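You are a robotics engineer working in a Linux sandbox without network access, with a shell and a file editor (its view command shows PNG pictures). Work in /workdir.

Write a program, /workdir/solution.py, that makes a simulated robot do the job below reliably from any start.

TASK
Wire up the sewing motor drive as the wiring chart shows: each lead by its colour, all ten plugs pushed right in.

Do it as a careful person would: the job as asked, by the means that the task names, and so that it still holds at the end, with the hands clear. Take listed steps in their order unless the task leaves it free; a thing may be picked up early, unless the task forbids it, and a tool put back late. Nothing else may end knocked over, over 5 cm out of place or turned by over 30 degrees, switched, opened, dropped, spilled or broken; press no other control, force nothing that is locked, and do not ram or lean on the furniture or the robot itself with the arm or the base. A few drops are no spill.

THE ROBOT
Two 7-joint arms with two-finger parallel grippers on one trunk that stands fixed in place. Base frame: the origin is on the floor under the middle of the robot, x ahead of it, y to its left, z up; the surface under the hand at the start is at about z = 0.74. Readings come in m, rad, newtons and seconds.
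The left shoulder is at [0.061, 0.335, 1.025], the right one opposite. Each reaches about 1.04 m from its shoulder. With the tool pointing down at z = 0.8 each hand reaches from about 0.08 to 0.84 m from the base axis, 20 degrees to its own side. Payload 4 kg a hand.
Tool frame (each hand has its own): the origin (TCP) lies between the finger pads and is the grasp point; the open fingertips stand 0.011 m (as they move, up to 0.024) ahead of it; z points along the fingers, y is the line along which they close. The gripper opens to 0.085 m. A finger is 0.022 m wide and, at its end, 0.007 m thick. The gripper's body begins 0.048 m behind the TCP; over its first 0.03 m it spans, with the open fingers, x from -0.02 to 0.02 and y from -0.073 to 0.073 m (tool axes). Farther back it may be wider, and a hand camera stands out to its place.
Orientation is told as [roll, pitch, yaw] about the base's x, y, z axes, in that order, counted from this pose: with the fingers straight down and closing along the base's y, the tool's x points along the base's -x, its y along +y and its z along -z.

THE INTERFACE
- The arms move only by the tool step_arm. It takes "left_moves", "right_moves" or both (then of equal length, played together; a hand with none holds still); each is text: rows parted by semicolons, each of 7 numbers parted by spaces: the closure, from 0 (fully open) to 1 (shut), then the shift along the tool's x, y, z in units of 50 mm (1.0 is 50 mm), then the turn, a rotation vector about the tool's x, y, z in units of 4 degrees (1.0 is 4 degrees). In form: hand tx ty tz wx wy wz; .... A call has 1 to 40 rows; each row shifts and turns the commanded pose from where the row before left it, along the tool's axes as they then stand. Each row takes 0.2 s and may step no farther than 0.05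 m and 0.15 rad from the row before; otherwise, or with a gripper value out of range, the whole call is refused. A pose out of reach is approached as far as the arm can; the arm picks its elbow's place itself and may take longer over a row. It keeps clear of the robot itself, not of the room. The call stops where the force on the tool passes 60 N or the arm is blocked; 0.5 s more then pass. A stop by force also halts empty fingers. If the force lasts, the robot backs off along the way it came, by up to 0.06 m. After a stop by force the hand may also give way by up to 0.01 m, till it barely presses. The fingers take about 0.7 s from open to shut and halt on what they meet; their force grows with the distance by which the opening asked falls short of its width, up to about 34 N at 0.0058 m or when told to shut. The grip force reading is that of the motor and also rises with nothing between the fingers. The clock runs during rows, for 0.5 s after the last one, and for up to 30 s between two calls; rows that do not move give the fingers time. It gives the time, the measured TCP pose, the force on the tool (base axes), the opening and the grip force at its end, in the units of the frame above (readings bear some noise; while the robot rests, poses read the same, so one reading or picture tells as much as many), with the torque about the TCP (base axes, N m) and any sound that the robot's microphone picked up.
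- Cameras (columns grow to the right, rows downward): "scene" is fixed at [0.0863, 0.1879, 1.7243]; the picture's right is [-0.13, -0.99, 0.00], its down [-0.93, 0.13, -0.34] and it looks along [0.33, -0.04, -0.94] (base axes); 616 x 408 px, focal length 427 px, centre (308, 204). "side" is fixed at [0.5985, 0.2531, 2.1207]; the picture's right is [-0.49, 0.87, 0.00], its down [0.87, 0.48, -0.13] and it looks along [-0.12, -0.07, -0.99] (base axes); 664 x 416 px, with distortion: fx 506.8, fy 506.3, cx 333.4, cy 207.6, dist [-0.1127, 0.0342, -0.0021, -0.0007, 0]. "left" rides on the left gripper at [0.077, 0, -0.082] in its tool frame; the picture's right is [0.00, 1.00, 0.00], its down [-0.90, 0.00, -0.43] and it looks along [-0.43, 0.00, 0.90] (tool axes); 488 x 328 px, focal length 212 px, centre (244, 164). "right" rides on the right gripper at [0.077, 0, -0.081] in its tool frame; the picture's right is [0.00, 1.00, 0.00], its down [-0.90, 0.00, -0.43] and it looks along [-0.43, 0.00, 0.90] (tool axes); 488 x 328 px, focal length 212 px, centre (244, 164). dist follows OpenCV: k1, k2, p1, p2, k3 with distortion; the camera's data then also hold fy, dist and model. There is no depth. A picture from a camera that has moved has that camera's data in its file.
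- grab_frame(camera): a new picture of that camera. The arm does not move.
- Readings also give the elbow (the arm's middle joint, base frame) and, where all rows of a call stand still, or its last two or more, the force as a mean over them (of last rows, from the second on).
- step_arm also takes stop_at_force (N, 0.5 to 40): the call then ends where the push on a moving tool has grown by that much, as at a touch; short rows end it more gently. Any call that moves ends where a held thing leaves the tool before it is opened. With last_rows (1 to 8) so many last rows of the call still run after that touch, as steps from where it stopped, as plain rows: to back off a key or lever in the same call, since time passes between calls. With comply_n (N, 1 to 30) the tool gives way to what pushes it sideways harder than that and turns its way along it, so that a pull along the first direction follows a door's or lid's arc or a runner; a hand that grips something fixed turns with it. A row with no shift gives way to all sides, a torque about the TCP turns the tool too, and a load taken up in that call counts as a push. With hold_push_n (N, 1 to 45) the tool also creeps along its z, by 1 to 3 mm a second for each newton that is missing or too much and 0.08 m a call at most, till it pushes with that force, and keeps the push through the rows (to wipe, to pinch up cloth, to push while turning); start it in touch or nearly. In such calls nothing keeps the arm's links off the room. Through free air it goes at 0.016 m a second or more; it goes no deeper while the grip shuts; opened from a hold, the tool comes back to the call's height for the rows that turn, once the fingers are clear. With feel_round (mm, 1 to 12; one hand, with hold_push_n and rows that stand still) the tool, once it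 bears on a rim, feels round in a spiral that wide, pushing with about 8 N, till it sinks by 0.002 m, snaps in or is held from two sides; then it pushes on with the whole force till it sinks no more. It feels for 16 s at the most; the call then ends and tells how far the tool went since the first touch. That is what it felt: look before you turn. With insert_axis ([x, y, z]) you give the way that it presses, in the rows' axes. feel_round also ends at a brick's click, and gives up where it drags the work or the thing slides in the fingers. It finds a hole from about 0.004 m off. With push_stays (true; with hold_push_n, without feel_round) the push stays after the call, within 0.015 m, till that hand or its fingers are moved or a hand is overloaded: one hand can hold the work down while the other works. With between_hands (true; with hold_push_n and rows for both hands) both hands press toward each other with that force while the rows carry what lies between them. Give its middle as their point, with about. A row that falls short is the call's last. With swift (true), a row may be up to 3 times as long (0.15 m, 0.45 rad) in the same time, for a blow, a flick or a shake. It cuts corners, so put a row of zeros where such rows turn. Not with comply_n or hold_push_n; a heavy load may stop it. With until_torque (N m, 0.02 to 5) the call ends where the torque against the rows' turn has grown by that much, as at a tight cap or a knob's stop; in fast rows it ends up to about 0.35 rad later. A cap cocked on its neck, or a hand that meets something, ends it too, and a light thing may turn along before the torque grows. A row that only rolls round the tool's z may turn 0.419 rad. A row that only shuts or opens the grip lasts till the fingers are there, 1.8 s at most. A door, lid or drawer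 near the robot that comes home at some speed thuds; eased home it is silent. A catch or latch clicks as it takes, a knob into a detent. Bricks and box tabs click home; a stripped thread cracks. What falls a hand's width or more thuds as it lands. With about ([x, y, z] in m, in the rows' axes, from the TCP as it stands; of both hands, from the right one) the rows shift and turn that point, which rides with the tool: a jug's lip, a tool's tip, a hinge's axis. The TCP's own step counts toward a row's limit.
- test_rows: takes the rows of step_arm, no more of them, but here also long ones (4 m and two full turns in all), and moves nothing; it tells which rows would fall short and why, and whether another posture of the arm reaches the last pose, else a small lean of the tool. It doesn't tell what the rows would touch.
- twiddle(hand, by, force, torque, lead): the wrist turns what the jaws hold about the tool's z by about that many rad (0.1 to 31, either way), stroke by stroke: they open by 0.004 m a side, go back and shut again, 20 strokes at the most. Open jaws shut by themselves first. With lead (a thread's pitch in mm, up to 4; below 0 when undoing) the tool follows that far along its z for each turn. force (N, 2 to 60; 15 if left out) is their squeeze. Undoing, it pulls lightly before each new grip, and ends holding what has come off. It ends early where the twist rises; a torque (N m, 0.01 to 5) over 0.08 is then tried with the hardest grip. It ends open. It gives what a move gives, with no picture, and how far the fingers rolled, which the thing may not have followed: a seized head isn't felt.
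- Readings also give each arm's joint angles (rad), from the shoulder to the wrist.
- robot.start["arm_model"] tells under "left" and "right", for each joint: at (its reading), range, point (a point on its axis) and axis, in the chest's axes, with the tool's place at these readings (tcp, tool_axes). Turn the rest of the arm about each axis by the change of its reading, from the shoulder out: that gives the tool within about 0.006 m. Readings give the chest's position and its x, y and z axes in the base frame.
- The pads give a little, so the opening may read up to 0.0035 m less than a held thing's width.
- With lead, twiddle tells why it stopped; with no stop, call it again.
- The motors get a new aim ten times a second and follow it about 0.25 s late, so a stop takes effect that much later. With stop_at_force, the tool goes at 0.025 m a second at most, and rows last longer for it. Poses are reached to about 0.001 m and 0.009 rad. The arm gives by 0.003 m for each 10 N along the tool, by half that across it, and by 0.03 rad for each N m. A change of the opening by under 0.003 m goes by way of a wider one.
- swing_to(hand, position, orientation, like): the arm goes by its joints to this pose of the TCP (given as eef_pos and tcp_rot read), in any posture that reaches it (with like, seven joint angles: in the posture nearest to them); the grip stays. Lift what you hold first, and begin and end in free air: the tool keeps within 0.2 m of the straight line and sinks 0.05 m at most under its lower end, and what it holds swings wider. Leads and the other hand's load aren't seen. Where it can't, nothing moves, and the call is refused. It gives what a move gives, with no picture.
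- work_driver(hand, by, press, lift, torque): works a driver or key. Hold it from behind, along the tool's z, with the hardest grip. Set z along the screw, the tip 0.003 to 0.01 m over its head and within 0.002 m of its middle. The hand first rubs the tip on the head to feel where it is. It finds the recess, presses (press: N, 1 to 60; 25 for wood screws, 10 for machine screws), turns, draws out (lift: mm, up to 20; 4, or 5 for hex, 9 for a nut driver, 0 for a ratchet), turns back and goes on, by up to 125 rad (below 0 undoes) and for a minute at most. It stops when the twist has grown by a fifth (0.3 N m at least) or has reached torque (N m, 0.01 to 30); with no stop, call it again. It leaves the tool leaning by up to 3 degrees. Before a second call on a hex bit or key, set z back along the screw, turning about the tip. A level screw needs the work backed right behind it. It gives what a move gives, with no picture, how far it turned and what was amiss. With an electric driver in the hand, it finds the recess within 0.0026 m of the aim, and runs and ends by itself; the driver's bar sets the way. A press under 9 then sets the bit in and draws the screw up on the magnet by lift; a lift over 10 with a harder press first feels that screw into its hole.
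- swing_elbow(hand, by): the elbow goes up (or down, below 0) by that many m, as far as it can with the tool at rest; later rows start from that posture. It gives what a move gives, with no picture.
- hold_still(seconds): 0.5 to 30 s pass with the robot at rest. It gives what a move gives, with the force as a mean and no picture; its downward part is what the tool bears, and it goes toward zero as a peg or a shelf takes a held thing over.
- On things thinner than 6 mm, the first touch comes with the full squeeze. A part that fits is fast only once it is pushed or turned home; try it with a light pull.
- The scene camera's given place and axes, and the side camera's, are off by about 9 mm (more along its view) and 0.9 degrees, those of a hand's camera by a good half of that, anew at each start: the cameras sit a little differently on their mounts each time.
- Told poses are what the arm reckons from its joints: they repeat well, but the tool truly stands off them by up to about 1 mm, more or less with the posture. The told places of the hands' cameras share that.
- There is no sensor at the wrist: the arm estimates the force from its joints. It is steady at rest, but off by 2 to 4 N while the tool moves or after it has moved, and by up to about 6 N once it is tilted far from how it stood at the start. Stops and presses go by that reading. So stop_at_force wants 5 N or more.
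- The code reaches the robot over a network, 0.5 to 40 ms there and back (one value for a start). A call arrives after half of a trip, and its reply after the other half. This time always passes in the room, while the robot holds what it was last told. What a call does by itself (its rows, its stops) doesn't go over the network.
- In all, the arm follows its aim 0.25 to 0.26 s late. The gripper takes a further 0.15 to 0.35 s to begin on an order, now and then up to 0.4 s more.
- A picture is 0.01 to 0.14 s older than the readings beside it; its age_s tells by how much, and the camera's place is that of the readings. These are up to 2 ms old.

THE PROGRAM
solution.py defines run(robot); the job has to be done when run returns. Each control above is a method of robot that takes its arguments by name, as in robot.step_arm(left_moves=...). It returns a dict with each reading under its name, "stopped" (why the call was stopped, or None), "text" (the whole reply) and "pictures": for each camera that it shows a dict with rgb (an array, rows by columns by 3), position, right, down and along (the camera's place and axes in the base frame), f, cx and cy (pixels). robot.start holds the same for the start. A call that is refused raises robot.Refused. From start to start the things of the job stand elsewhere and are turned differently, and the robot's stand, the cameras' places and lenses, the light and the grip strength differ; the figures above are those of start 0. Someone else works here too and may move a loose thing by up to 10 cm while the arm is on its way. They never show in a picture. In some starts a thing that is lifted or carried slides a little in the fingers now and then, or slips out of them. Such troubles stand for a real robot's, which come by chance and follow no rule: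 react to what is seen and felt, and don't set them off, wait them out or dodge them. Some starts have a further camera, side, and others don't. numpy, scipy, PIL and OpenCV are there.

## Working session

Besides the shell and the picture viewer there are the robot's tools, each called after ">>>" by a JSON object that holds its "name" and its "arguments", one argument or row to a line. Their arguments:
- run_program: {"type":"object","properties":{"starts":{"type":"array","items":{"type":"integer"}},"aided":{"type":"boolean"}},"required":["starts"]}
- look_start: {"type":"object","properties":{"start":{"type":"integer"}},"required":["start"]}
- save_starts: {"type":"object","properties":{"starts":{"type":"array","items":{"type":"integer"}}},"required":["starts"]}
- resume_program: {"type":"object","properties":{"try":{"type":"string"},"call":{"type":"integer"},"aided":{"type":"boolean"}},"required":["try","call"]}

Start 0 reads:
time_s: 0.0
left_eef_pos: [0.5126, 0.5051, 1.0214]
left_tcp_rot: [0.0, 0.0, 0.0]
left_ft_force: [0.0, 0.0, 0.0]
left_wrist_torque: [0.0, 0.0, 0.0]
left_gripper_width: 0.0852
left_grip_force: 0.1
left_joint angles: [0.136, 0.524, 0.848, 1.389, -0.391, 1.4, -2.433]
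left_elbow: [0.274, 0.3081, 1.387]
right_eef_pos: [0.3756, -0.0183, 1.0865]
right_tcp_rot: [-0.002, -0.002, -0.004]
right_ft_force: [0.0, 0.0, 0.0]
right_wrist_torque: [0.0, 0.0, 0.0]
right_gripper_width: 0.0852
right_grip_force: 0.1
right_joint angles: [0.784, 0.316, 0.007, 1.347, 0.002, 1.48, 2.361]
right_elbow: [0.1559, -0.242, 1.425]
chest position: [-0.0, -0.0001, 1.0247]
chest axes: [[1.0, 0.0, 0.0], [0.0, 1.0, 0.0], [0.0, 0.0, 1.0]]
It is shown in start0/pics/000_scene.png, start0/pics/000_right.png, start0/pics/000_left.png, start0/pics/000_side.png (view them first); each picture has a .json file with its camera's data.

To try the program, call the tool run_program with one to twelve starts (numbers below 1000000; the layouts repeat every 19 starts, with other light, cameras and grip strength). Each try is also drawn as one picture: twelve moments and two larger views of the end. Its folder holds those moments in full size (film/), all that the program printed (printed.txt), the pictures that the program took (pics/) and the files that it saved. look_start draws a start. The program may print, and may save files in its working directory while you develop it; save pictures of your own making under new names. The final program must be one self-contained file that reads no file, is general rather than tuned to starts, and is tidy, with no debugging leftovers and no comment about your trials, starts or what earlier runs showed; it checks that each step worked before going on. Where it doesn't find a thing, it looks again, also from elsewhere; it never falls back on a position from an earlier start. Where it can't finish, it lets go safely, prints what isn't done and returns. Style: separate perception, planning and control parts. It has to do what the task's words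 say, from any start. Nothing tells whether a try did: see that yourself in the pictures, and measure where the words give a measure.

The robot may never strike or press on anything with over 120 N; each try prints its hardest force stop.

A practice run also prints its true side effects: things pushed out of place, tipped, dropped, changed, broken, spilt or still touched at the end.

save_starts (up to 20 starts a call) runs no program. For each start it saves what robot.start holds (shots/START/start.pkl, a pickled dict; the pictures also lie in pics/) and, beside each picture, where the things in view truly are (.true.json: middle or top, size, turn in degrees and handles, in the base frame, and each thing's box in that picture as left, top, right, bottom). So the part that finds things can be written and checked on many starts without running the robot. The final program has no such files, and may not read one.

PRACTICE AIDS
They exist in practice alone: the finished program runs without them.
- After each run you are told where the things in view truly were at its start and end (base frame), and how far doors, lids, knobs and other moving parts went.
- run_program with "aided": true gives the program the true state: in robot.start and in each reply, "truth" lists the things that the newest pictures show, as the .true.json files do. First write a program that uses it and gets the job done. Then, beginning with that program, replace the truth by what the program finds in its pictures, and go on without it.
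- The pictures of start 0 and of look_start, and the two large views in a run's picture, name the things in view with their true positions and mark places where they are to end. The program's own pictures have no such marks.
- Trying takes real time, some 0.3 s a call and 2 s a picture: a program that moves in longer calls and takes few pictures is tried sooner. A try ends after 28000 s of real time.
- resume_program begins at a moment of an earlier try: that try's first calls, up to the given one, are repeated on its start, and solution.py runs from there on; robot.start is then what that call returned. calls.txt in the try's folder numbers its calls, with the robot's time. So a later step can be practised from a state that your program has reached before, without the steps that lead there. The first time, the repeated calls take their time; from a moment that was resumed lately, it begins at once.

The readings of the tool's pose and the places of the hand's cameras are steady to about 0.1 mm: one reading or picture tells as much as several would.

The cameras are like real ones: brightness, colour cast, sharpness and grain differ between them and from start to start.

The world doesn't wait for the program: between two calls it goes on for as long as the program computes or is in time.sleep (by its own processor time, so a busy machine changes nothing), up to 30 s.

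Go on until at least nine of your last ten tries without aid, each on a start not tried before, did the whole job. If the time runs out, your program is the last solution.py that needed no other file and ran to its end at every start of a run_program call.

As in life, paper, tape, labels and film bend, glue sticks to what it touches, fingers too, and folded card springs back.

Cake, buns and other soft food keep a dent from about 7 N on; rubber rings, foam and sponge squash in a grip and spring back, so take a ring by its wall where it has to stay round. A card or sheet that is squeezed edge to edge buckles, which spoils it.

```bash
cd /workdir; ls -laR . | head -50; for f in start0/pics/*.json; do echo $f; cat $f; echo; done; nproc; free -g; python3 -c "import cv2, scipy, numpy; print(cv2.__version__, scipy.__version__, numpy.__version__)"
```

```text
.:
total 16
drwxr-xr-x  4 agent agent 4096 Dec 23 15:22 .
drwxr-xr-x 22 root  root  4096 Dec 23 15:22 ..
drwxr-xr-x  2 agent agent 4096 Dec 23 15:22 pics
drwxr-xr-x  3 agent agent 4096 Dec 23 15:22 start0

./pics:
total 8
drwxr-xr-x 2 agent agent 4096 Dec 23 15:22 .
drwxr-xr-x 4 agent agent 4096 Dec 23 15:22 ..

./start0:
total 12
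drwxr-xr-x 3 agent agent 4096 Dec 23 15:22 .
drwxr-xr-x 4 agent agent 4096 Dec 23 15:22 ..
drwxr-xr-x 2 agent agent 4096 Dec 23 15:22 pics

./start0/pics:
total 1268
drwxr-xr-x 2 agent agent   4096 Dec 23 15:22 .
drwxr-xr-x 3 agent agent   4096 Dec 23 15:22 ..
-rw-r--r-- 1 agent agent    196 Jan  1  1970 000_left.json
-rw-r--r-- 1 agent agent 265720 Jan  1  1970 000_left.png
-rw-r--r-- 1 agent agent    197 Jan  1  1970 000_right.json
-rw-r--r-- 1 agent agent 219406 Jan  1  1970 000_right.png
-rw-r--r-- 1 agent agent    199 Jan  1  1970 000_scene.json
-rw-r--r-- 1 agent agent 399903 Jan  1  1970 000_scene.png
-rw-r--r-- 1 agent agent    276 Jan  1  1970 000_side.json
-rw-r--r-- 1 agent agent 383118 Jan  1  1970 000_side.png
start0/pics/000_left.json
{"position": [0.4361, 0.5059, 1.1027], "right": [0.0007, 1.0, 0.0003], "down": [0.9028, -0.0007, 0.4301], "along": [0.4301, -0.0001, -0.9028], "f": 211.5, "cx": 244.0, "cy": 164.0, "age_s": 0.106}
start0/pics/000_right.json
{"position": [0.2983, -0.0182, 1.1676], "right": [0.003, 1.0, -0.0027], "down": [0.9021, -0.0016, 0.4316], "along": [0.4316, -0.0038, -0.9021], "f": 211.5, "cx": 244.0, "cy": 164.0, "age_s": 0.114}
start0/pics/000_scene.json
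{"position": [0.0863, 0.1879, 1.7243], "right": [-0.1331, -0.9911, 0.0], "down": [-0.9337, 0.1254, -0.3354], "along": [0.3324, -0.0446, -0.9421], "f": 427.3, "cx": 308.0, "cy": 204.0, "age_s": 0.128}
start0/pics/000_side.json
{"position": [0.5985, 0.2531, 2.1207], "right": [-0.4877, 0.873, 0.0], "down": [0.8652, 0.4834, -0.1334], "along": [-0.1165, -0.0651, -0.9911], "f": 506.8, "cx": 333.4, "cy": 207.6, "fy": 506.3, "dist": [-0.1127, 0.0342, -0.0021, -0.0007, 0], "model": "radial", "age_s": 0.13}
2
               total        used        free      shared  buff/cache   available
Mem:               3           0           3           0           0           3
Swap:              0           0           0
4.12.0 1.16.1 2.3.5
```

View /workdir/start0/pics/000_scene.png

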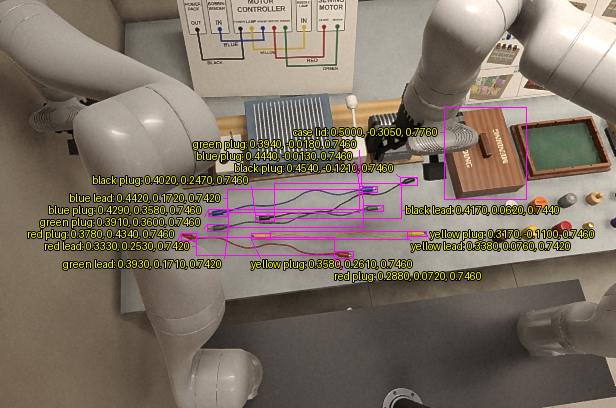

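View /workdir/start0/pics/000_right.png

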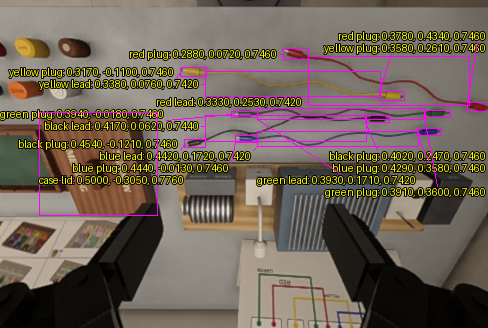

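View /workdir/start0/pics/000_left.png

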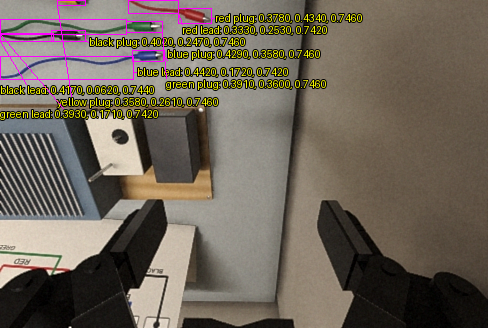

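View /workdir/start0/pics/000_side.png

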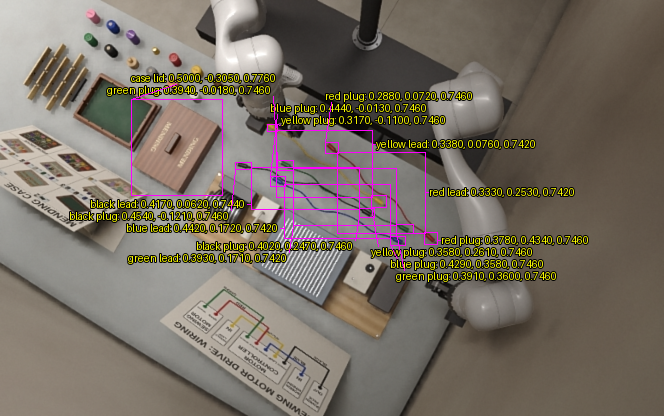

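>>> {"name": "save_starts", "arguments": {
  "starts": [0,1,2,3,4,5,6,7,8,9,10,11,12,13,14,15,16,17,18]
}}

```text
shots/0: start.pkl, pics/000_scene.true.json, pics/000_right.true.json, pics/000_left.true.json, pics/000_side.true.json
shots/1: start.pkl, pics/000_scene.true.json, pics/000_right.true.json, pics/000_left.true.json, pics/000_side.true.json
shots/2: start.pkl, pics/000_scene.true.json, pics/000_right.true.json, pics/000_left.true.json, pics/000_side.true.json
shots/3: start.pkl, pics/000_scene.true.json, pics/000_right.true.json, pics/000_left.true.json, pics/000_side.true.json
shots/4: start.pkl, pics/000_scene.true.json, pics/000_right.true.json, pics/000_left.true.json, pics/000_side.true.json
shots/5: start.pkl, pics/000_scene.true.json, pics/000_right.true.json, pics/000_left.true.json, pics/000_side.true.json
shots/6: start.pkl, pics/000_scene.true.json, pics/000_right.true.json, pics/000_left.true.json, pics/000_side.true.json
shots/7: start.pkl, pics/000_scene.true.json, pics/000_right.true.json, pics/000_left.true.json, pics/000_side.true.json
shots/8: start.pkl, pics/000_scene.true.json, pics/000_right.true.json, pics/000_left.true.json, pics/000_side.true.json
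shots/9: start.pkl, pics/000_scene.true.json, pics/000_right.true.json, pics/000_left.true.json, pics/000_side.true.json
shots/10: start.pkl, pics/000_scene.true.json, pics/000_right.true.json, pics/000_left.true.json, pics/000_side.true.json
shots/11: start.pkl, pics/000_scene.true.json, pics/000_right.true.json, pics/000_left.true.json, pics/000_side.true.json
shots/12: start.pkl, pics/000_scene.true.json, pics/000_right.true.json, pics/000_left.true.json, pics/000_side.true.json
shots/13: start.pkl, pics/000_scene.true.json, pics/000_right.true.json, pics/000_left.true.json, pics/000_side.true.json
shots/14: start.pkl, pics/000_scene.true.json, pics/000_right.true.json, pics/000_left.true.json, pics/000_side.true.json
shots/15: start.pkl, pics/000_scene.true.json, pics/000_right.true.json, pics/000_left.true.json, pics/000_side.true.json
shots/16: start.pkl, pics/000_scene.true.json, pics/000_right.true.json, pics/000_left.true.json, pics/000_side.true.json
shots/17: start.pkl, pics/000_scene.true.json, pics/000_right.true.json, pics/000_left.true.json, pics/000_side.true.json
shots/18: start.pkl, pics/000_scene.true.json, pics/000_right.true.json, pics/000_left.true.json, pics/000_side.true.json
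```

```bash
cd /workdir; ls shots/0/pics; cat shots/0/pics/000_scene.true.json; echo; python3 -c "
import pickle
s=pickle.load(open('shots/0/start.pkl','rb'))
for k,v in s.items():
    if k=='pictures':
        for c,p in v.items(): print(c,{a:(b if a!='rgb' else b.shape) for a,b in p.items()})
    else: print(k,repr(v))
"
```

```text
000_left.json
000_left.png
000_left.true.json
000_right.json
000_right.png
000_right.true.json
000_scene.json
000_scene.png
000_scene.true.json
000_side.json
000_side.png
000_side.true.json
{"time_s": 0.0, "things": [{"name": "black lead", "centre": [0.417, 0.062, 0.744], "corners": [[0.402, 0.226, 0.746], [0.449, -0.1, 0.746], [0.449, -0.1, 0.746], [0.402, 0.226, 0.746]], "top_z": 0.746, "box": [274, 183, 401, 218]}, {"name": "black plug", "centre": [0.402, 0.247, 0.746], "size": [0.013, 0.013, 0.046], "yaw": -2.0, "tilt": 90, "foot_top_z": [0.739, 0.754], "box": [255, 215, 274, 221]}, {"name": "black plug", "centre": [0.454, -0.121, 0.746], "size": [0.013, 0.013, 0.046], "yaw": -166.0, "tilt": 90, "foot_top_z": [0.739, 0.754], "box": [400, 177, 417, 185]}, {"name": "yellow lead", "centre": [0.338, 0.076, 0.742], "corners": [[0.32, -0.089, 0.746], [0.32, -0.089, 0.746], [0.356, 0.241, 0.746], [0.356, 0.241, 0.746]], "top_z": 0.746, "box": [270, 231, 407, 239]}, {"name": "yellow plug", "centre": [0.358, 0.261, 0.746], "size": [0.013, 0.013, 0.046], "yaw": 178.0, "tilt": 90, "foot_top_z": [0.74, 0.753], "box": [251, 233, 270, 239]}, {"name": "yellow plug", "centre": [0.317, -0.11, 0.746], "size": [0.013, 0.013, 0.046], "yaw": 180.0, "tilt": 90, "foot_top_z": [0.74, 0.753], "box": [407, 231, 426, 236]}, {"name": "blue lead", "centre": [0.442, 0.172, 0.742], "corners": [[0.43, 0.338, 0.746], [0.445, 0.007, 0.746], [0.445, 0.007, 0.746], [0.43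, 0.338, 0.746]], "top_z": 0.746, "box": [227, 189, 359, 212]}, {"name": "blue plug", "centre": [0.429, 0.358, 0.746], "size": [0.013, 0.013, 0.046], "yaw": -173.0, "tilt": 90, "foot_top_z": [0.74, 0.753], "box": [208, 209, 227, 216]}, {"name": "blue plug", "centre": [0.444, -0.013, 0.746], "size": [0.013, 0.013, 0.046], "yaw": -162.0, "tilt": 90, "foot_top_z": [0.74, 0.753], "box": [359, 186, 377, 192]}, {"name": "red lead", "centre": [0.333, 0.253, 0.742], "corners": [[0.293, 0.092, 0.746], [0.293, 0.092, 0.746], [0.373, 0.414, 0.746], [0.373, 0.414, 0.746]], "top_z": 0.746, "box": [196, 237, 334, 255]}, {"name": "red plug", "centre": [0.378, 0.434, 0.746], "size": [0.013, 0.013, 0.046], "yaw": 171.0, "tilt": 90, "foot_top_z": [0.74, 0.753], "box": [181, 233, 196, 240]}, {"name": "red plug", "centre": [0.288, 0.072, 0.746], "size": [0.013, 0.013, 0.046], "yaw": 172.0, "tilt": 90, "foot_top_z": [0.74, 0.753], "box": [334, 251, 353, 258]}, {"name": "green lead", "centre": [0.393, 0.171, 0.742], "corners": [[0.391, 0.337, 0.746], [0.394, 0.005, 0.746], [0.394, 0.005, 0.746], [0.391, 0.337, 0.746]], "top_z": 0.746, "box": [228, 209, 363, 227]}, {"name": "green plug", "centre": [0.391, 0.36, 0.746], "size": [0.013, 0.013, 0.05], "yaw": -175.0, "tilt": 90, "foot_top_z": [0.74, 0.753], "box": [207, 224, 228, 231]}, {"name": "green plug", "centre": [0.394, -0.018, 0.746], "size": [0.013, 0.013, 0.05], "yaw": -172.0, "tilt": 90, "foot_top_z": [0.74, 0.753], "box": [363, 205, 383, 211]}, {"name": "case lid", "centre": [0.5, -0.305, 0.776], "size": [0.216, 0.156, 0.073], "yaw": -180.0, "tilt": 0, "foot_top_z": [0.74, 0.813], "handles": [[0.5, -0.305, 0.803]], "box": [444, 107, 526, 199]}]}
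stopped None
text 'time_s: 0.0\nleft_eef_pos: [0.5126, 0.5051, 1.0214]\nleft_tcp_rot: [0.0, 0.0, 0.0]\nleft_ft_force: [0.0, 0.0, 0.0]\nleft_wrist_torque: [0.0, 0.0, 0.0]\nleft_gripper_width: 0.0852\nleft_grip_force: 0.1\nleft_joint angles: [0.136, 0.524, 0.848, 1.389, -0.391, 1.4, -2.433]\nleft_elbow: [0.274, 0.3081, 1.387]\nright_eef_pos: [0.3756, -0.0183, 1.0865]\nright_tcp_rot: [-0.002, -0.002, -0.004]\nright_ft_force: [0.0, 0.0, 0.0]\nright_wrist_torque: [0.0, 0.0, 0.0]\nright_gripper_width: 0.0852\nright_grip_force: 0.1\nright_joint angles: [0.784, 0.316, 0.007, 1.347, 0.002, 1.48, 2.361]\nright_elbow: [0.1559, -0.242, 1.425]\nchest position: [-0.0, -0.0001, 1.0247]\nchest axes: [[1.0, 0.0, 0.0], [0.0, 1.0, 0.0], [0.0, 0.0, 1.0]]'
time_s 0.0
left_eef_pos [0.5126, 0.5051, 1.0214]
left_tcp_rot [0.0, 0.0, 0.0]
left_ft_force [0.0, 0.0, 0.0]
left_wrist_torque [0.0, 0.0, 0.0]
left_gripper_width 0.0852
left_grip_force 0.1
left_joint angles [0.136, 0.524, 0.848, 1.389, -0.391, 1.4, -2.433]
left_elbow [0.274, 0.3081, 1.387]
right_eef_pos [0.3756, -0.0183, 1.0865]
right_tcp_rot [-0.002, -0.002, -0.004]
right_ft_force [0.0, 0.0, 0.0]
right_wrist_torque [0.0, 0.0, 0.0]
right_gripper_width 0.0852
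right_grip_force 0.1
right_joint angles [0.784, 0.316, 0.007, 1.347, 0.002, 1.48, 2.361]
right_elbow [0.1559, -0.242, 1.425]
chest position [-0.0, -0.0001, 1.0247]
chest axes [[1.0, 0.0, 0.0], [0.0, 1.0, 0.0], [0.0, 0.0, 1.0]]
scene {'position': array([0.0863, 0.1879, 1.7243]), 'right': array([-0.1331, -0.9911,  0.    ]), 'down': array([-0.9337,  0.1254, -0.3354]), 'along': array([ 0.3324, -0.0446, -0.9421]), 'f': 427.3, 'cx': 308.0, 'cy': 204.0, 'age_s': 0.128, 'rgb': (408, 616, 3)}
right {'position': array([ 0.2983, -0.0182,  1.1676]), 'right': array([ 0.003 ,  1.    , -0.0027]), 'down': array([ 0.9021, -0.0016,  0.4316]), 'along': array([ 0.4316, -0.0038, -0.9021]), 'f': 211.5, 'cx': 244.0, 'cy': 164.0, 'age_s': 0.114, 'rgb': (328, 488, 3)}
left {'position': array([0.4361, 0.5059, 1.1027]), 'right': array([7.e-04, 1.e+00, 3.e-04]), 'down': array([ 9.028e-01, -7.000e-04,  4.301e-01]), 'along': array([ 4.301e-01, -1.000e-04, -9.028e-01]), 'f': 211.5, 'cx': 244.0, 'cy': 164.0, 'age_s': 0.106, 'rgb': (328, 488, 3)}
side {'position': array([0.5985, 0.2531, 2.1207]), 'right': array([-0.4877,  0.873 ,  0.    ]), 'down': array([ 0.8652,  0.4834, -0.1334]), 'along': array([-0.1165, -0.0651, -0.9911]), 'f': 506.8, 'cx': 333.4, 'cy': 207.6, 'fy': 506.3, 'dist': array([-0.1127,  0.0342, -0.0021, -0.0007,  0.    ]), 'model': 'radial', 'age_s': 0.13, 'rgb': (416, 664, 3)}
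arm_model {'left': {'at': [0.13666, 0.52377, 0.84771, 1.38981, -0.39026, 1.39958, -2.43229], 'range': [[-3.05433, 3.05433], [-2.19911, 2.19911], [-3.05433, 3.05433], [0.03491, 2.53073], [-3.05433, 3.05433], [-2.04204, 2.04204], [-3.05433, 3.05433]], 'point': [[0.06, 0.33, -0.1284], [0.0607, 0.3353, 0.0], [0.1659, 0.3273, 0.1822], [0.2736, 0.3082, 0.3619], [0.4331, 0.4372, 0.3242], [0.5124, 0.5051, 0.3062], [0.5126, 0.505, 0.1388]], 'axis': [[0.0, 0.0, -1.0], [0.1362, 0.9907, 0.0], [0.4956, -0.0681, 0.8659], [-0.5531, 0.7439, 0.3751], [0.748, 0.6417, -0.1697], [-0.6511, 0.759, 0.0002], [0.0004, 0.0006, -1.0]], 'slides': [False, False, False, False, False, False, False], 'tcp': [0.5127, 0.5051, -0.0033], 'tool_axes': [[-1.0, 0.0002, -0.0004], [0.0002, 1.0, 0.0006], [0.0004, 0.0006, -1.0]]}, 'right': {'at': [0.78418, 0.31521, 0.00785, 1.34705, 0.00087, 1.47934, 2.36195], 'range': [[-3.05433, 3.05433], [-2.19911, 2.19911], [-3.05433, 3.05433], [0.03491, 2.53073], [-3.05433, 3.05433], [-2.04204, 2.04204], [-3.05433, 3.05433]], 'point': [[0.06, -0.33, -0.1284], [0.0638, -0.3338, 0.0], [0.1145, -0.2922, 0.2], [0.1562, -0.2416, 0.4], [0.2998, -0.0916, 0.381], [0.3749, -0.0176, 0.3713], [0.3752, -0.0178, 0.2038]], 'axis': [[0.0, 0.0, 1.0], [-0.7063, 0.7079, 0.0], [-0.2195, -0.219, -0.9507], [-0.701, 0.7132, -0.0024], [-0.7104, -0.6979, 0.0913], [-0.701, 0.7131, -0.0033], [-0.0023, 0.0024, 1.0]], 'slides': [False, False, False, False, False, False, False], 'tcp': [0.3755, -0.0182, 0.0618], 'tool_axes': [[-1.0, 0.0028, -0.0023], [0.0028, 1.0, -0.0024], [0.0023, -0.0024, -1.0]]}}
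```

```bash
cd /workdir; mkdir -p view; cat > mont.py <<'E'
import sys,cv2,numpy as np
def mont(ims,cols,out=None):
    h=max(i.shape[0] for i in ims); w=max(i.shape[1] for i in ims)
    rows=(len(ims)+cols-1)//cols
    M=np.zeros((rows*h,cols*w,3),np.uint8)
    for k,i in enumerate(ims):
        M[(k//cols)*h:(k//cols)*h+i.shape[0],(k%cols)*w:(k%cols)*w+i.shape[1]]=i
    if out: cv2.imwrite(out,M)
    return M
if __name__=='__main__':
    out=sys.argv[1]; cols=int(sys.argv[2]); sc=float(sys.argv[3])
    ims=[]
    for f in sys.argv[4:]:
        i=cv2.imread(f); i=cv2.resize(i,None,fx=sc,fy=sc,interpolation=cv2.INTER_CUBIC)
        cv2.putText(i,f[-28:],(3,12),0,0.4,(0,255,255),1)
        ims.append(i)
    mont(ims,cols,out)
E
python3 mont.py view/a.png 3 1 shots/{0,1,2,3,4,5,6,7,8}/pics/000_scene.png;python3 mont.py view/b.png 3 1 shots/{9,10,11,12,13,14,15,16,17,18}/pics/000_scene.png
```

```text
(no output)
```

View /workdir/view/a.png

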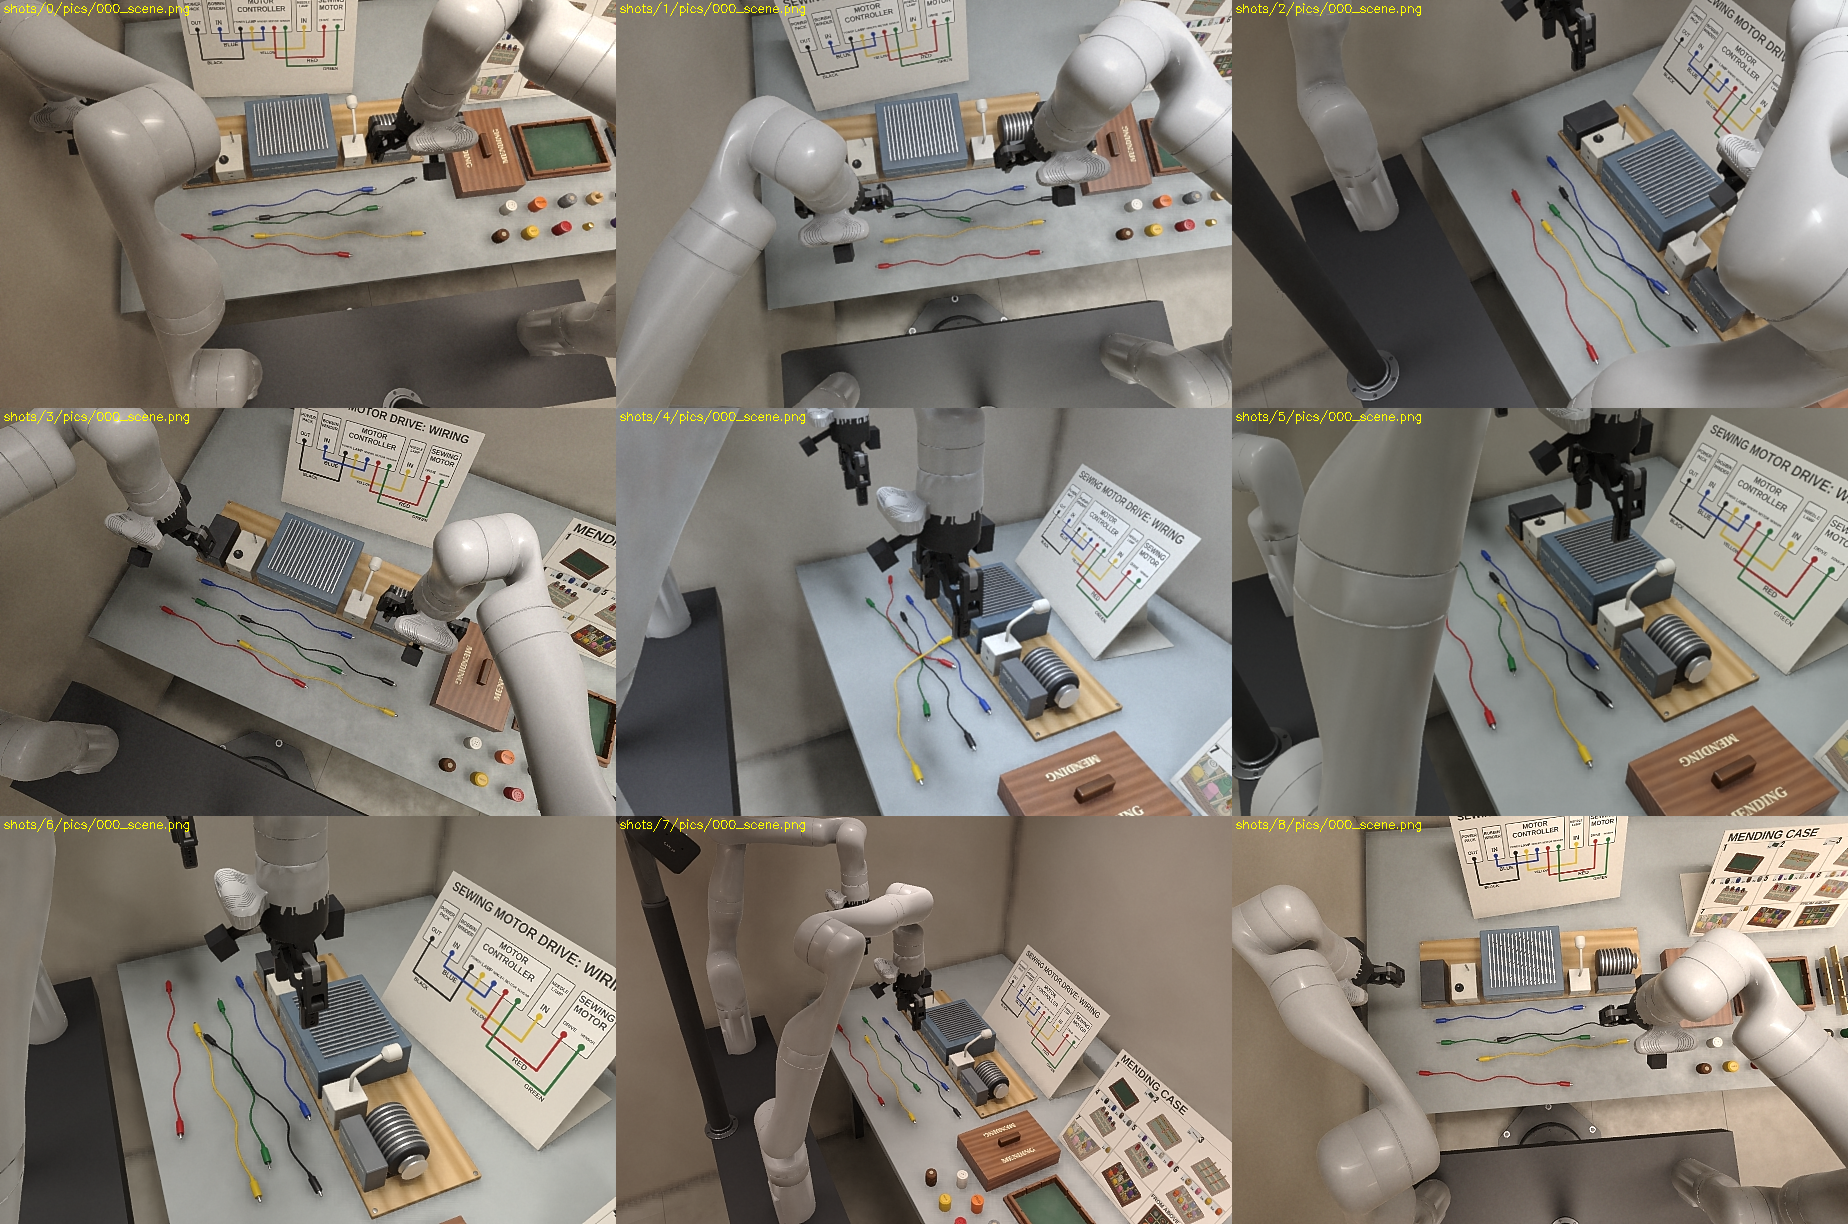

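View /workdir/view/b.png

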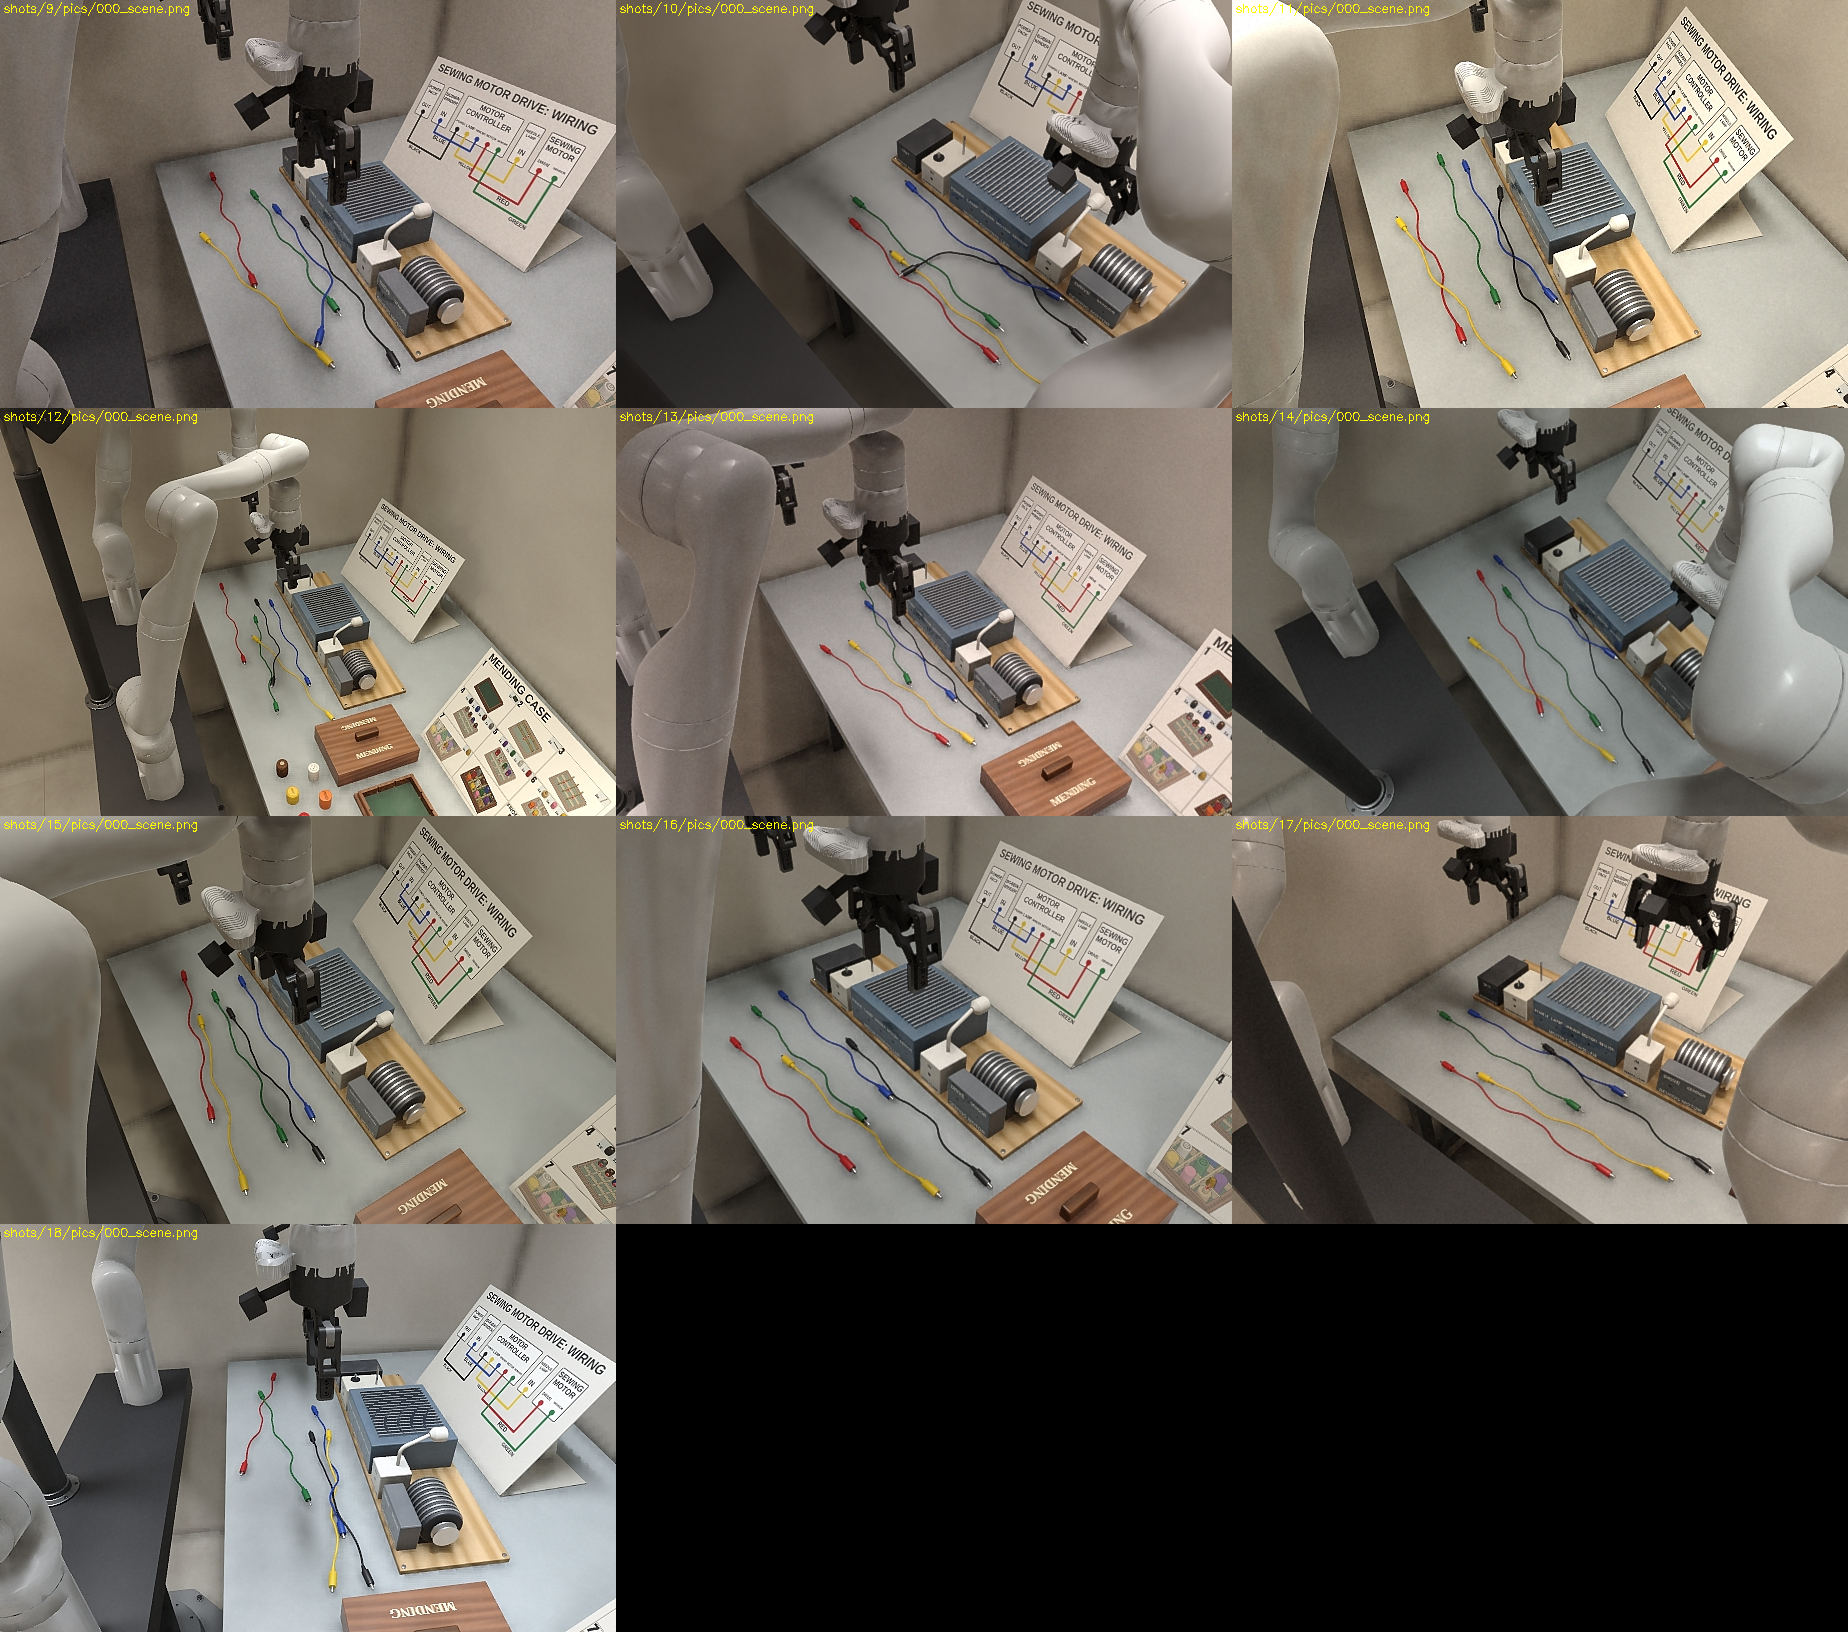

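```bash
cd /workdir; python3 -c "
import json,glob,pickle
import numpy as np
for s in range(19):
    T={}
    for f in glob.glob(f'shots/{s}/pics/*.true.json'):
        for t in json.load(open(f))['things']:
            T[(t['name'],tuple(t['centre']))]=t
    st=pickle.load(open(f'shots/{s}/start.pkl','rb'))
    print(s,st['left_eef_pos'],st['right_eef_pos'],st['chest position'],st['left_tcp_rot'],list(st['pictures']),[ (p['f'],p['rgb'].shape[:2],'dist' in p) for k,p in st['pictures'].items() if k in('left','right')], sorted(set(k[0] for k in T if 'plug' not in k[0] and 'lead' not in k[0])))
    print('   ',' '.join(f\"{k[0][:5]}{k[1]}\" for k in sorted(T) if 'plug' in k[0] or 'lid' in k[0]))
"
python3 - <<'E'
import cv2
i=cv2.imread('/workdir/shots/17/pics/000_scene.png')[0:300,220:540]
j=cv2.imread('/workdir/shots/6/pics/000_scene.png')[40:340,296:616]
import numpy as np
cv2.imwrite('/workdir/view/a.png',cv2.resize(np.hstack([i,j]),None,fx=3,fy=3,interpolation=cv2.INTER_CUBIC))
E
```

```text
0 [0.5126, 0.5051, 1.0214] [0.3756, -0.0183, 1.0865] [-0.0, -0.0001, 1.0247] [0.0, 0.0, 0.0] ['scene', 'right', 'left', 'side'] [(211.5, (328, 488), False), (211.5, (328, 488), False)] ['case lid']
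    black(0.402, 0.247, 0.746) black(0.454, -0.121, 0.746) blue (0.429, 0.358, 0.746) blue (0.444, -0.013, 0.746) case (0.5, -0.305, 0.776) green(0.391, 0.36, 0.746) green(0.394, -0.018, 0.746) red p(0.288, 0.072, 0.746) red p(0.378, 0.434, 0.746) yello(0.317, -0.11, 0.746) yello(0.358, 0.261, 0.746)
1 [0.4126, 0.201, 1.0901] [0.4465, -0.1118, 1.1098] [0.0001, -0.0002, 1.0249] [-0.002, -0.002, 0.0] ['scene', 'right', 'left', 'side'] [(211.5, (328, 488), False), (211.5, (328, 488), False)] []
    black(0.449, -0.234, 0.746) black(0.457, 0.139, 0.747) blue (0.486, -0.169, 0.746) blue (0.496, 0.204, 0.746) green(0.424, -0.024, 0.746) green(0.508, 0.342, 0.746) red p(0.319, -0.178, 0.746) red p(0.337, 0.195, 0.746) yello(0.392, -0.199, 0.746) yello(0.397, 0.174, 0.746)
2 [0.4207, 0.1857, 1.1171] [0.5127, -0.1812, 1.0338] [-0.0, 0.0, 1.0247] [0.0, 0.0, 0.0] ['scene', 'right', 'left', 'side'] [(211.5, (328, 488), False), (211.5, (328, 488), False)] ['case lid']
    black(0.424, 0.179, 0.746) black(0.471, -0.188, 0.746) blue (0.446, 0.267, 0.746) blue (0.468, -0.103, 0.747) case (0.5, -0.405, 0.776) green(0.385, 0.152, 0.746) green(0.413, -0.225, 0.746) red p(0.29, -0.151, 0.746) red p(0.332, 0.221, 0.746) yello(0.351, 0.12, 0.746) yello(0.367, -0.253, 0.746)
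3 [0.4808, 0.2527, 1.0423] [0.5088, -0.1918, 1.025] [-0.0001, -0.0001, 1.0248] [0.0, 0.0, 0.0] ['scene', 'right', 'left', 'side'] [(211.5, (328, 488), False), (211.5, (328, 488), False)] ['case lid']
    black(0.454, -0.219, 0.746) black(0.46, 0.154, 0.746) blue (0.508, 0.286, 0.746) blue (0.521, -0.088, 0.746) case (0.55, -0.405, 0.776) green(0.432, -0.1, 0.746) green(0.455, 0.277, 0.746) red p(0.369, -0.03, 0.746) red p(0.403, 0.342, 0.746) yello(0.389, -0.245, 0.746) yello(0.401, 0.128, 0.746)
4 [0.4977, 0.218, 1.0351] [0.497, -0.22, 1.0343] [-0.0, -0.0001, 1.0248] [0.0, -0.001, 0.002] ['scene', 'right', 'left', 'side'] [(211.5, (328, 488), False), (211.5, (328, 488), False)] ['brown darning wool']
    black(0.548, -0.226, 0.746) black(0.565, 0.147, 0.746) blue (0.603, 0.207, 0.746) blue (0.609, -0.167, 0.746) green(0.505, -0.137, 0.746) green(0.51, 0.234, 0.746) red p(0.59, 0.312, 0.746) red p(0.592, -0.037, 0.747) yello(0.441, -0.251, 0.747) yello(0.62, 0.031, 0.747)
5 [0.4549, 0.2982, 1.0696] [0.4535, -0.0771, 1.0405] [0.0, 0.0002, 1.0248] [0.002, -0.002, -0.002] ['scene', 'right', 'left', 'side'] [(211.5, (328, 488), False), (211.5, (328, 488), False)] ['case lid']
    black(0.407, 0.227, 0.746) black(0.441, -0.142, 0.746) blue (0.421, 0.307, 0.746) blue (0.465, -0.062, 0.746) case (0.5, -0.355, 0.776) green(0.341, -0.01, 0.746) green(0.36, 0.366, 0.746) red p(0.266, -0.095, 0.746) red p(0.298, 0.277, 0.746) yello(0.364, -0.217, 0.746) yello(0.394, 0.155, 0.746)
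6 [0.3872, 0.2478, 1.1078] [0.4451, -0.116, 1.0771] [0.0001, -0.0, 1.0248] [0.0, 0.0, 0.0] ['scene', 'right', 'left', 'side'] [(211.5, (328, 488), False), (211.5, (328, 488), False)] ['case lid']
    black(0.363, 0.173, 0.747) black(0.443, -0.189, 0.746) blue (0.465, 0.321, 0.746) blue (0.478, -0.052, 0.746) case (0.5, -0.405, 0.776) green(0.387, -0.115, 0.746) green(0.408, 0.261, 0.746) red p(0.268, -0.01, 0.746) red p(0.318, 0.36, 0.746) yello(0.347, 0.209, 0.746) yello(0.355, -0.164, 0.746)
7 [0.4234, 0.1785, 1.1081] [0.4375, -0.1412, 1.0639] [0.0, -0.0, 1.0248] [-0.002, 0.0, 0.002] ['scene', 'right', 'left', 'side'] [(211.5, (328, 488), False), (211.5, (328, 488), False)] ['brown darning wool']
    black(0.528, 0.15, 0.746) black(0.55, -0.223, 0.746) blue (0.529, 0.255, 0.746) blue (0.567, -0.117, 0.746) green(0.467, 0.29, 0.746) green(0.489, -0.087, 0.746) red p(0.373, -0.093, 0.746) red p(0.375, 0.28, 0.746) yello(0.427, -0.188, 0.746) yello(0.436, 0.186, 0.746)
8 [0.5536, 0.359, 1.0249] [0.4363, -0.1454, 1.0835] [0.0001, 0.0, 1.0249] [0.0, 0.0, 0.0] ['scene', 'right', 'left', 'side'] [(211.5, (328, 488), False), (211.5, (328, 488), False)] ['case lid']
    black(0.451, 0.129, 0.746) black(0.478, -0.244, 0.746) blue (0.514, 0.29, 0.746) blue (0.523, -0.084, 0.746) case (0.55, -0.405, 0.776) green(0.44, -0.097, 0.746) green(0.454, 0.28, 0.746) red p(0.32, -0.03, 0.746) red p(0.376, 0.339, 0.746) yello(0.403, 0.178, 0.746) yello(0.421, -0.195, 0.746)
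9 [0.4029, 0.2211, 1.1051] [0.4223, -0.1823, 1.0659] [-0.0001, 0.0001, 1.0247] [0.0, 0.0, 0.0] ['scene', 'right', 'left', 'side'] [(211.5, (328, 488), False), (211.5, (328, 488), False)] ['brown darning wool']
    black(0.52, -0.255, 0.746) black(0.528, 0.119, 0.746) blue (0.433, -0.17, 0.747) blue (0.489, 0.183, 0.746) green(0.46, 0.257, 0.746) green(0.482, -0.12, 0.746) red p(0.373, -0.005, 0.746) red p(0.392, 0.368, 0.746) yello(0.321, 0.147, 0.746) yello(0.424, -0.212, 0.746)
10 [0.4187, 0.1886, 1.1273] [0.5281, -0.1274, 1.0238] [0.0, 0.0001, 1.025] [-0.002, -0.002, 0.002] ['scene', 'right', 'left', 'side'] [(211.5, (328, 488), False), (211.5, (328, 488), False)] ['case lid']
    black(0.385, 0.094, 0.749) black(0.51, -0.199, 0.746) blue (0.53, 0.25, 0.746) blue (0.542, -0.119, 0.747) case (0.55, -0.405, 0.776) green(0.422, 0.294, 0.746) green(0.423, -0.084, 0.746) red p(0.375, -0.122, 0.746) red p(0.382, 0.251, 0.746) yello(0.391, 0.132, 0.746) yello(0.401, -0.241, 0.746)
11 [0.5051, 0.3316, 1.0618] [0.4506, -0.0921, 1.066] [-0.0, -0.0001, 1.0248] [0.0, -0.002, 0.0] ['scene', 'right', 'left', 'side'] [(211.5, (328, 488), False), (211.5, (328, 488), False)] ['case lid']
    black(0.463, -0.201, 0.746) black(0.486, 0.166, 0.746) blue (0.443, 0.269, 0.746) blue (0.485, -0.1, 0.746) case (0.5, -0.405, 0.776) green(0.393, -0.066, 0.746) green(0.398, 0.312, 0.746) red p(0.305, 0.261, 0.746) red p(0.314, -0.112, 0.746) yello(0.276, 0.164, 0.746) yello(0.368, -0.197, 0.746)
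12 [0.4626, 0.285, 1.0932] [0.4477, -0.1051, 1.1068] [0.0, 0.0, 1.0247] [0.0, 0.0, 0.0] ['scene', 'right', 'left', 'side'] [(211.5, (328, 488), False), (211.5, (328, 488), False)] []
    black(0.402, -0.107, 0.747) black(0.463, 0.255, 0.746) blue (0.495, -0.139, 0.746) blue (0.506, 0.234, 0.746) green(0.381, -0.201, 0.746) green(0.434, 0.173, 0.746) red p(0.348, 0.009, 0.746) red p(0.374, 0.381, 0.746) yello(0.408, 0.081, 0.747) yello(0.506, -0.279, 0.746)
13 [0.3942, 0.2362, 1.101] [0.4437, -0.1214, 1.1076] [-0.0001, -0.0, 1.0249] [0.0, 0.0, -0.002] ['scene', 'right', 'left', 'side'] [(211.5, (328, 488), False), (211.5, (328, 488), False)] ['brown darning wool']
    black(0.624, 0.211, 0.746) black(0.626, -0.162, 0.746) blue (0.59, 0.3, 0.747) blue (0.608, -0.073, 0.746) green(0.55, 0.014, 0.746) green(0.613, 0.387, 0.746) red p(0.43, 0.196, 0.746) red p(0.531, -0.164, 0.746) yello(0.493, 0.177, 0.746) yello(0.576, -0.187, 0.746)
14 [0.4986, 0.216, 1.0386] [0.5102, -0.1866, 1.0284] [-0.0001, 0.0, 1.0249] [0.0, 0.0, 0.0] ['scene', 'right', 'left', 'side'] [(211.5, (328, 488), False), (211.5, (328, 488), False)] ['case lid']
    black(0.394, -0.258, 0.746) black(0.491, 0.102, 0.746) blue (0.437, 0.341, 0.746) blue (0.492, -0.028, 0.747) case (0.5, -0.405, 0.776) green(0.37, -0.131, 0.746) green(0.4, 0.245, 0.746) red p(0.296, -0.043, 0.747) red p(0.375, 0.323, 0.746) yello(0.266, 0.166, 0.746) yello(0.345, -0.199, 0.746)
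15 [0.411, 0.2059, 1.0832] [0.4469, -0.1075, 1.0908] [0.0001, 0.0001, 1.0249] [0.0, 0.0, 0.0] ['scene', 'right', 'left', 'side'] [(211.5, (328, 488), False), (211.5, (328, 488), False)] ['case lid']
    black(0.455, -0.199, 0.746) black(0.458, 0.174, 0.746) blue (0.484, -0.122, 0.746) blue (0.521, 0.25, 0.746) case (0.55, -0.405, 0.776) green(0.416, -0.138, 0.746) green(0.449, 0.239, 0.746) red p(0.322, -0.029, 0.746) red p(0.412, 0.334, 0.746) yello(0.317, -0.179, 0.746) yello(0.392, 0.187, 0.746)
16 [0.4919, 0.3135, 1.0665] [0.4477, -0.1043, 1.0741] [0.0, -0.0, 1.0247] [0.0, -0.002, -0.002] ['scene', 'right', 'left', 'side'] [(211.5, (328, 488), False), (211.5, (328, 488), False)] ['case lid']
    black(0.505, -0.225, 0.746) black(0.512, 0.149, 0.746) blue (0.48, 0.377, 0.746) blue (0.491, 0.004, 0.746) case (0.55, -0.355, 0.776) green(0.411, 0.361, 0.746) green(0.428, -0.016, 0.746) red p(0.338, 0.289, 0.746) red p(0.363, -0.084, 0.746) yello(0.394, 0.178, 0.746) yello(0.435, -0.193, 0.746)
17 [0.4695, 0.2736, 1.0355] [0.4525, -0.0819, 1.0922] [0.0, -0.0001, 1.0248] [0.0, 0.0, 0.002] ['scene', 'right', 'left', 'side'] [(211.5, (328, 488), False), (211.5, (328, 488), False)] ['case lid']
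    black(0.413, -0.223, 0.746) black(0.471, 0.146, 0.749) blue (0.459, 0.347, 0.746) blue (0.464, -0.027, 0.746) case (0.5, -0.355, 0.776) green(0.384, 0.018, 0.746) green(0.414, 0.395, 0.746) red p(0.304, -0.098, 0.746) red p(0.31, 0.275, 0.746) yello(0.334, 0.196, 0.746) yello(0.356, -0.176, 0.746)
18 [0.478, 0.2582, 1.0401] [0.4288, -0.1655, 1.0631] [0.0001, -0.0001, 1.0247] [0.0, 0.0, 0.0] ['scene', 'right', 'left', 'side'] [(211.5, (328, 488), False), (211.5, (328, 488), False)] ['case lid']
    black(0.462, 0.1, 0.746) black(0.498, -0.271, 0.746) blue (0.476, -0.167, 0.747) blue (0.483, 0.203, 0.746) case (0.55, -0.405, 0.776) green(0.357, 0.29, 0.747) green(0.425, -0.081, 0.746) red p(0.307, 0.014, 0.746) red p(0.396, 0.377, 0.746) yello(0.442, -0.267, 0.746) yello(0.5, 0.101, 0.746)
```

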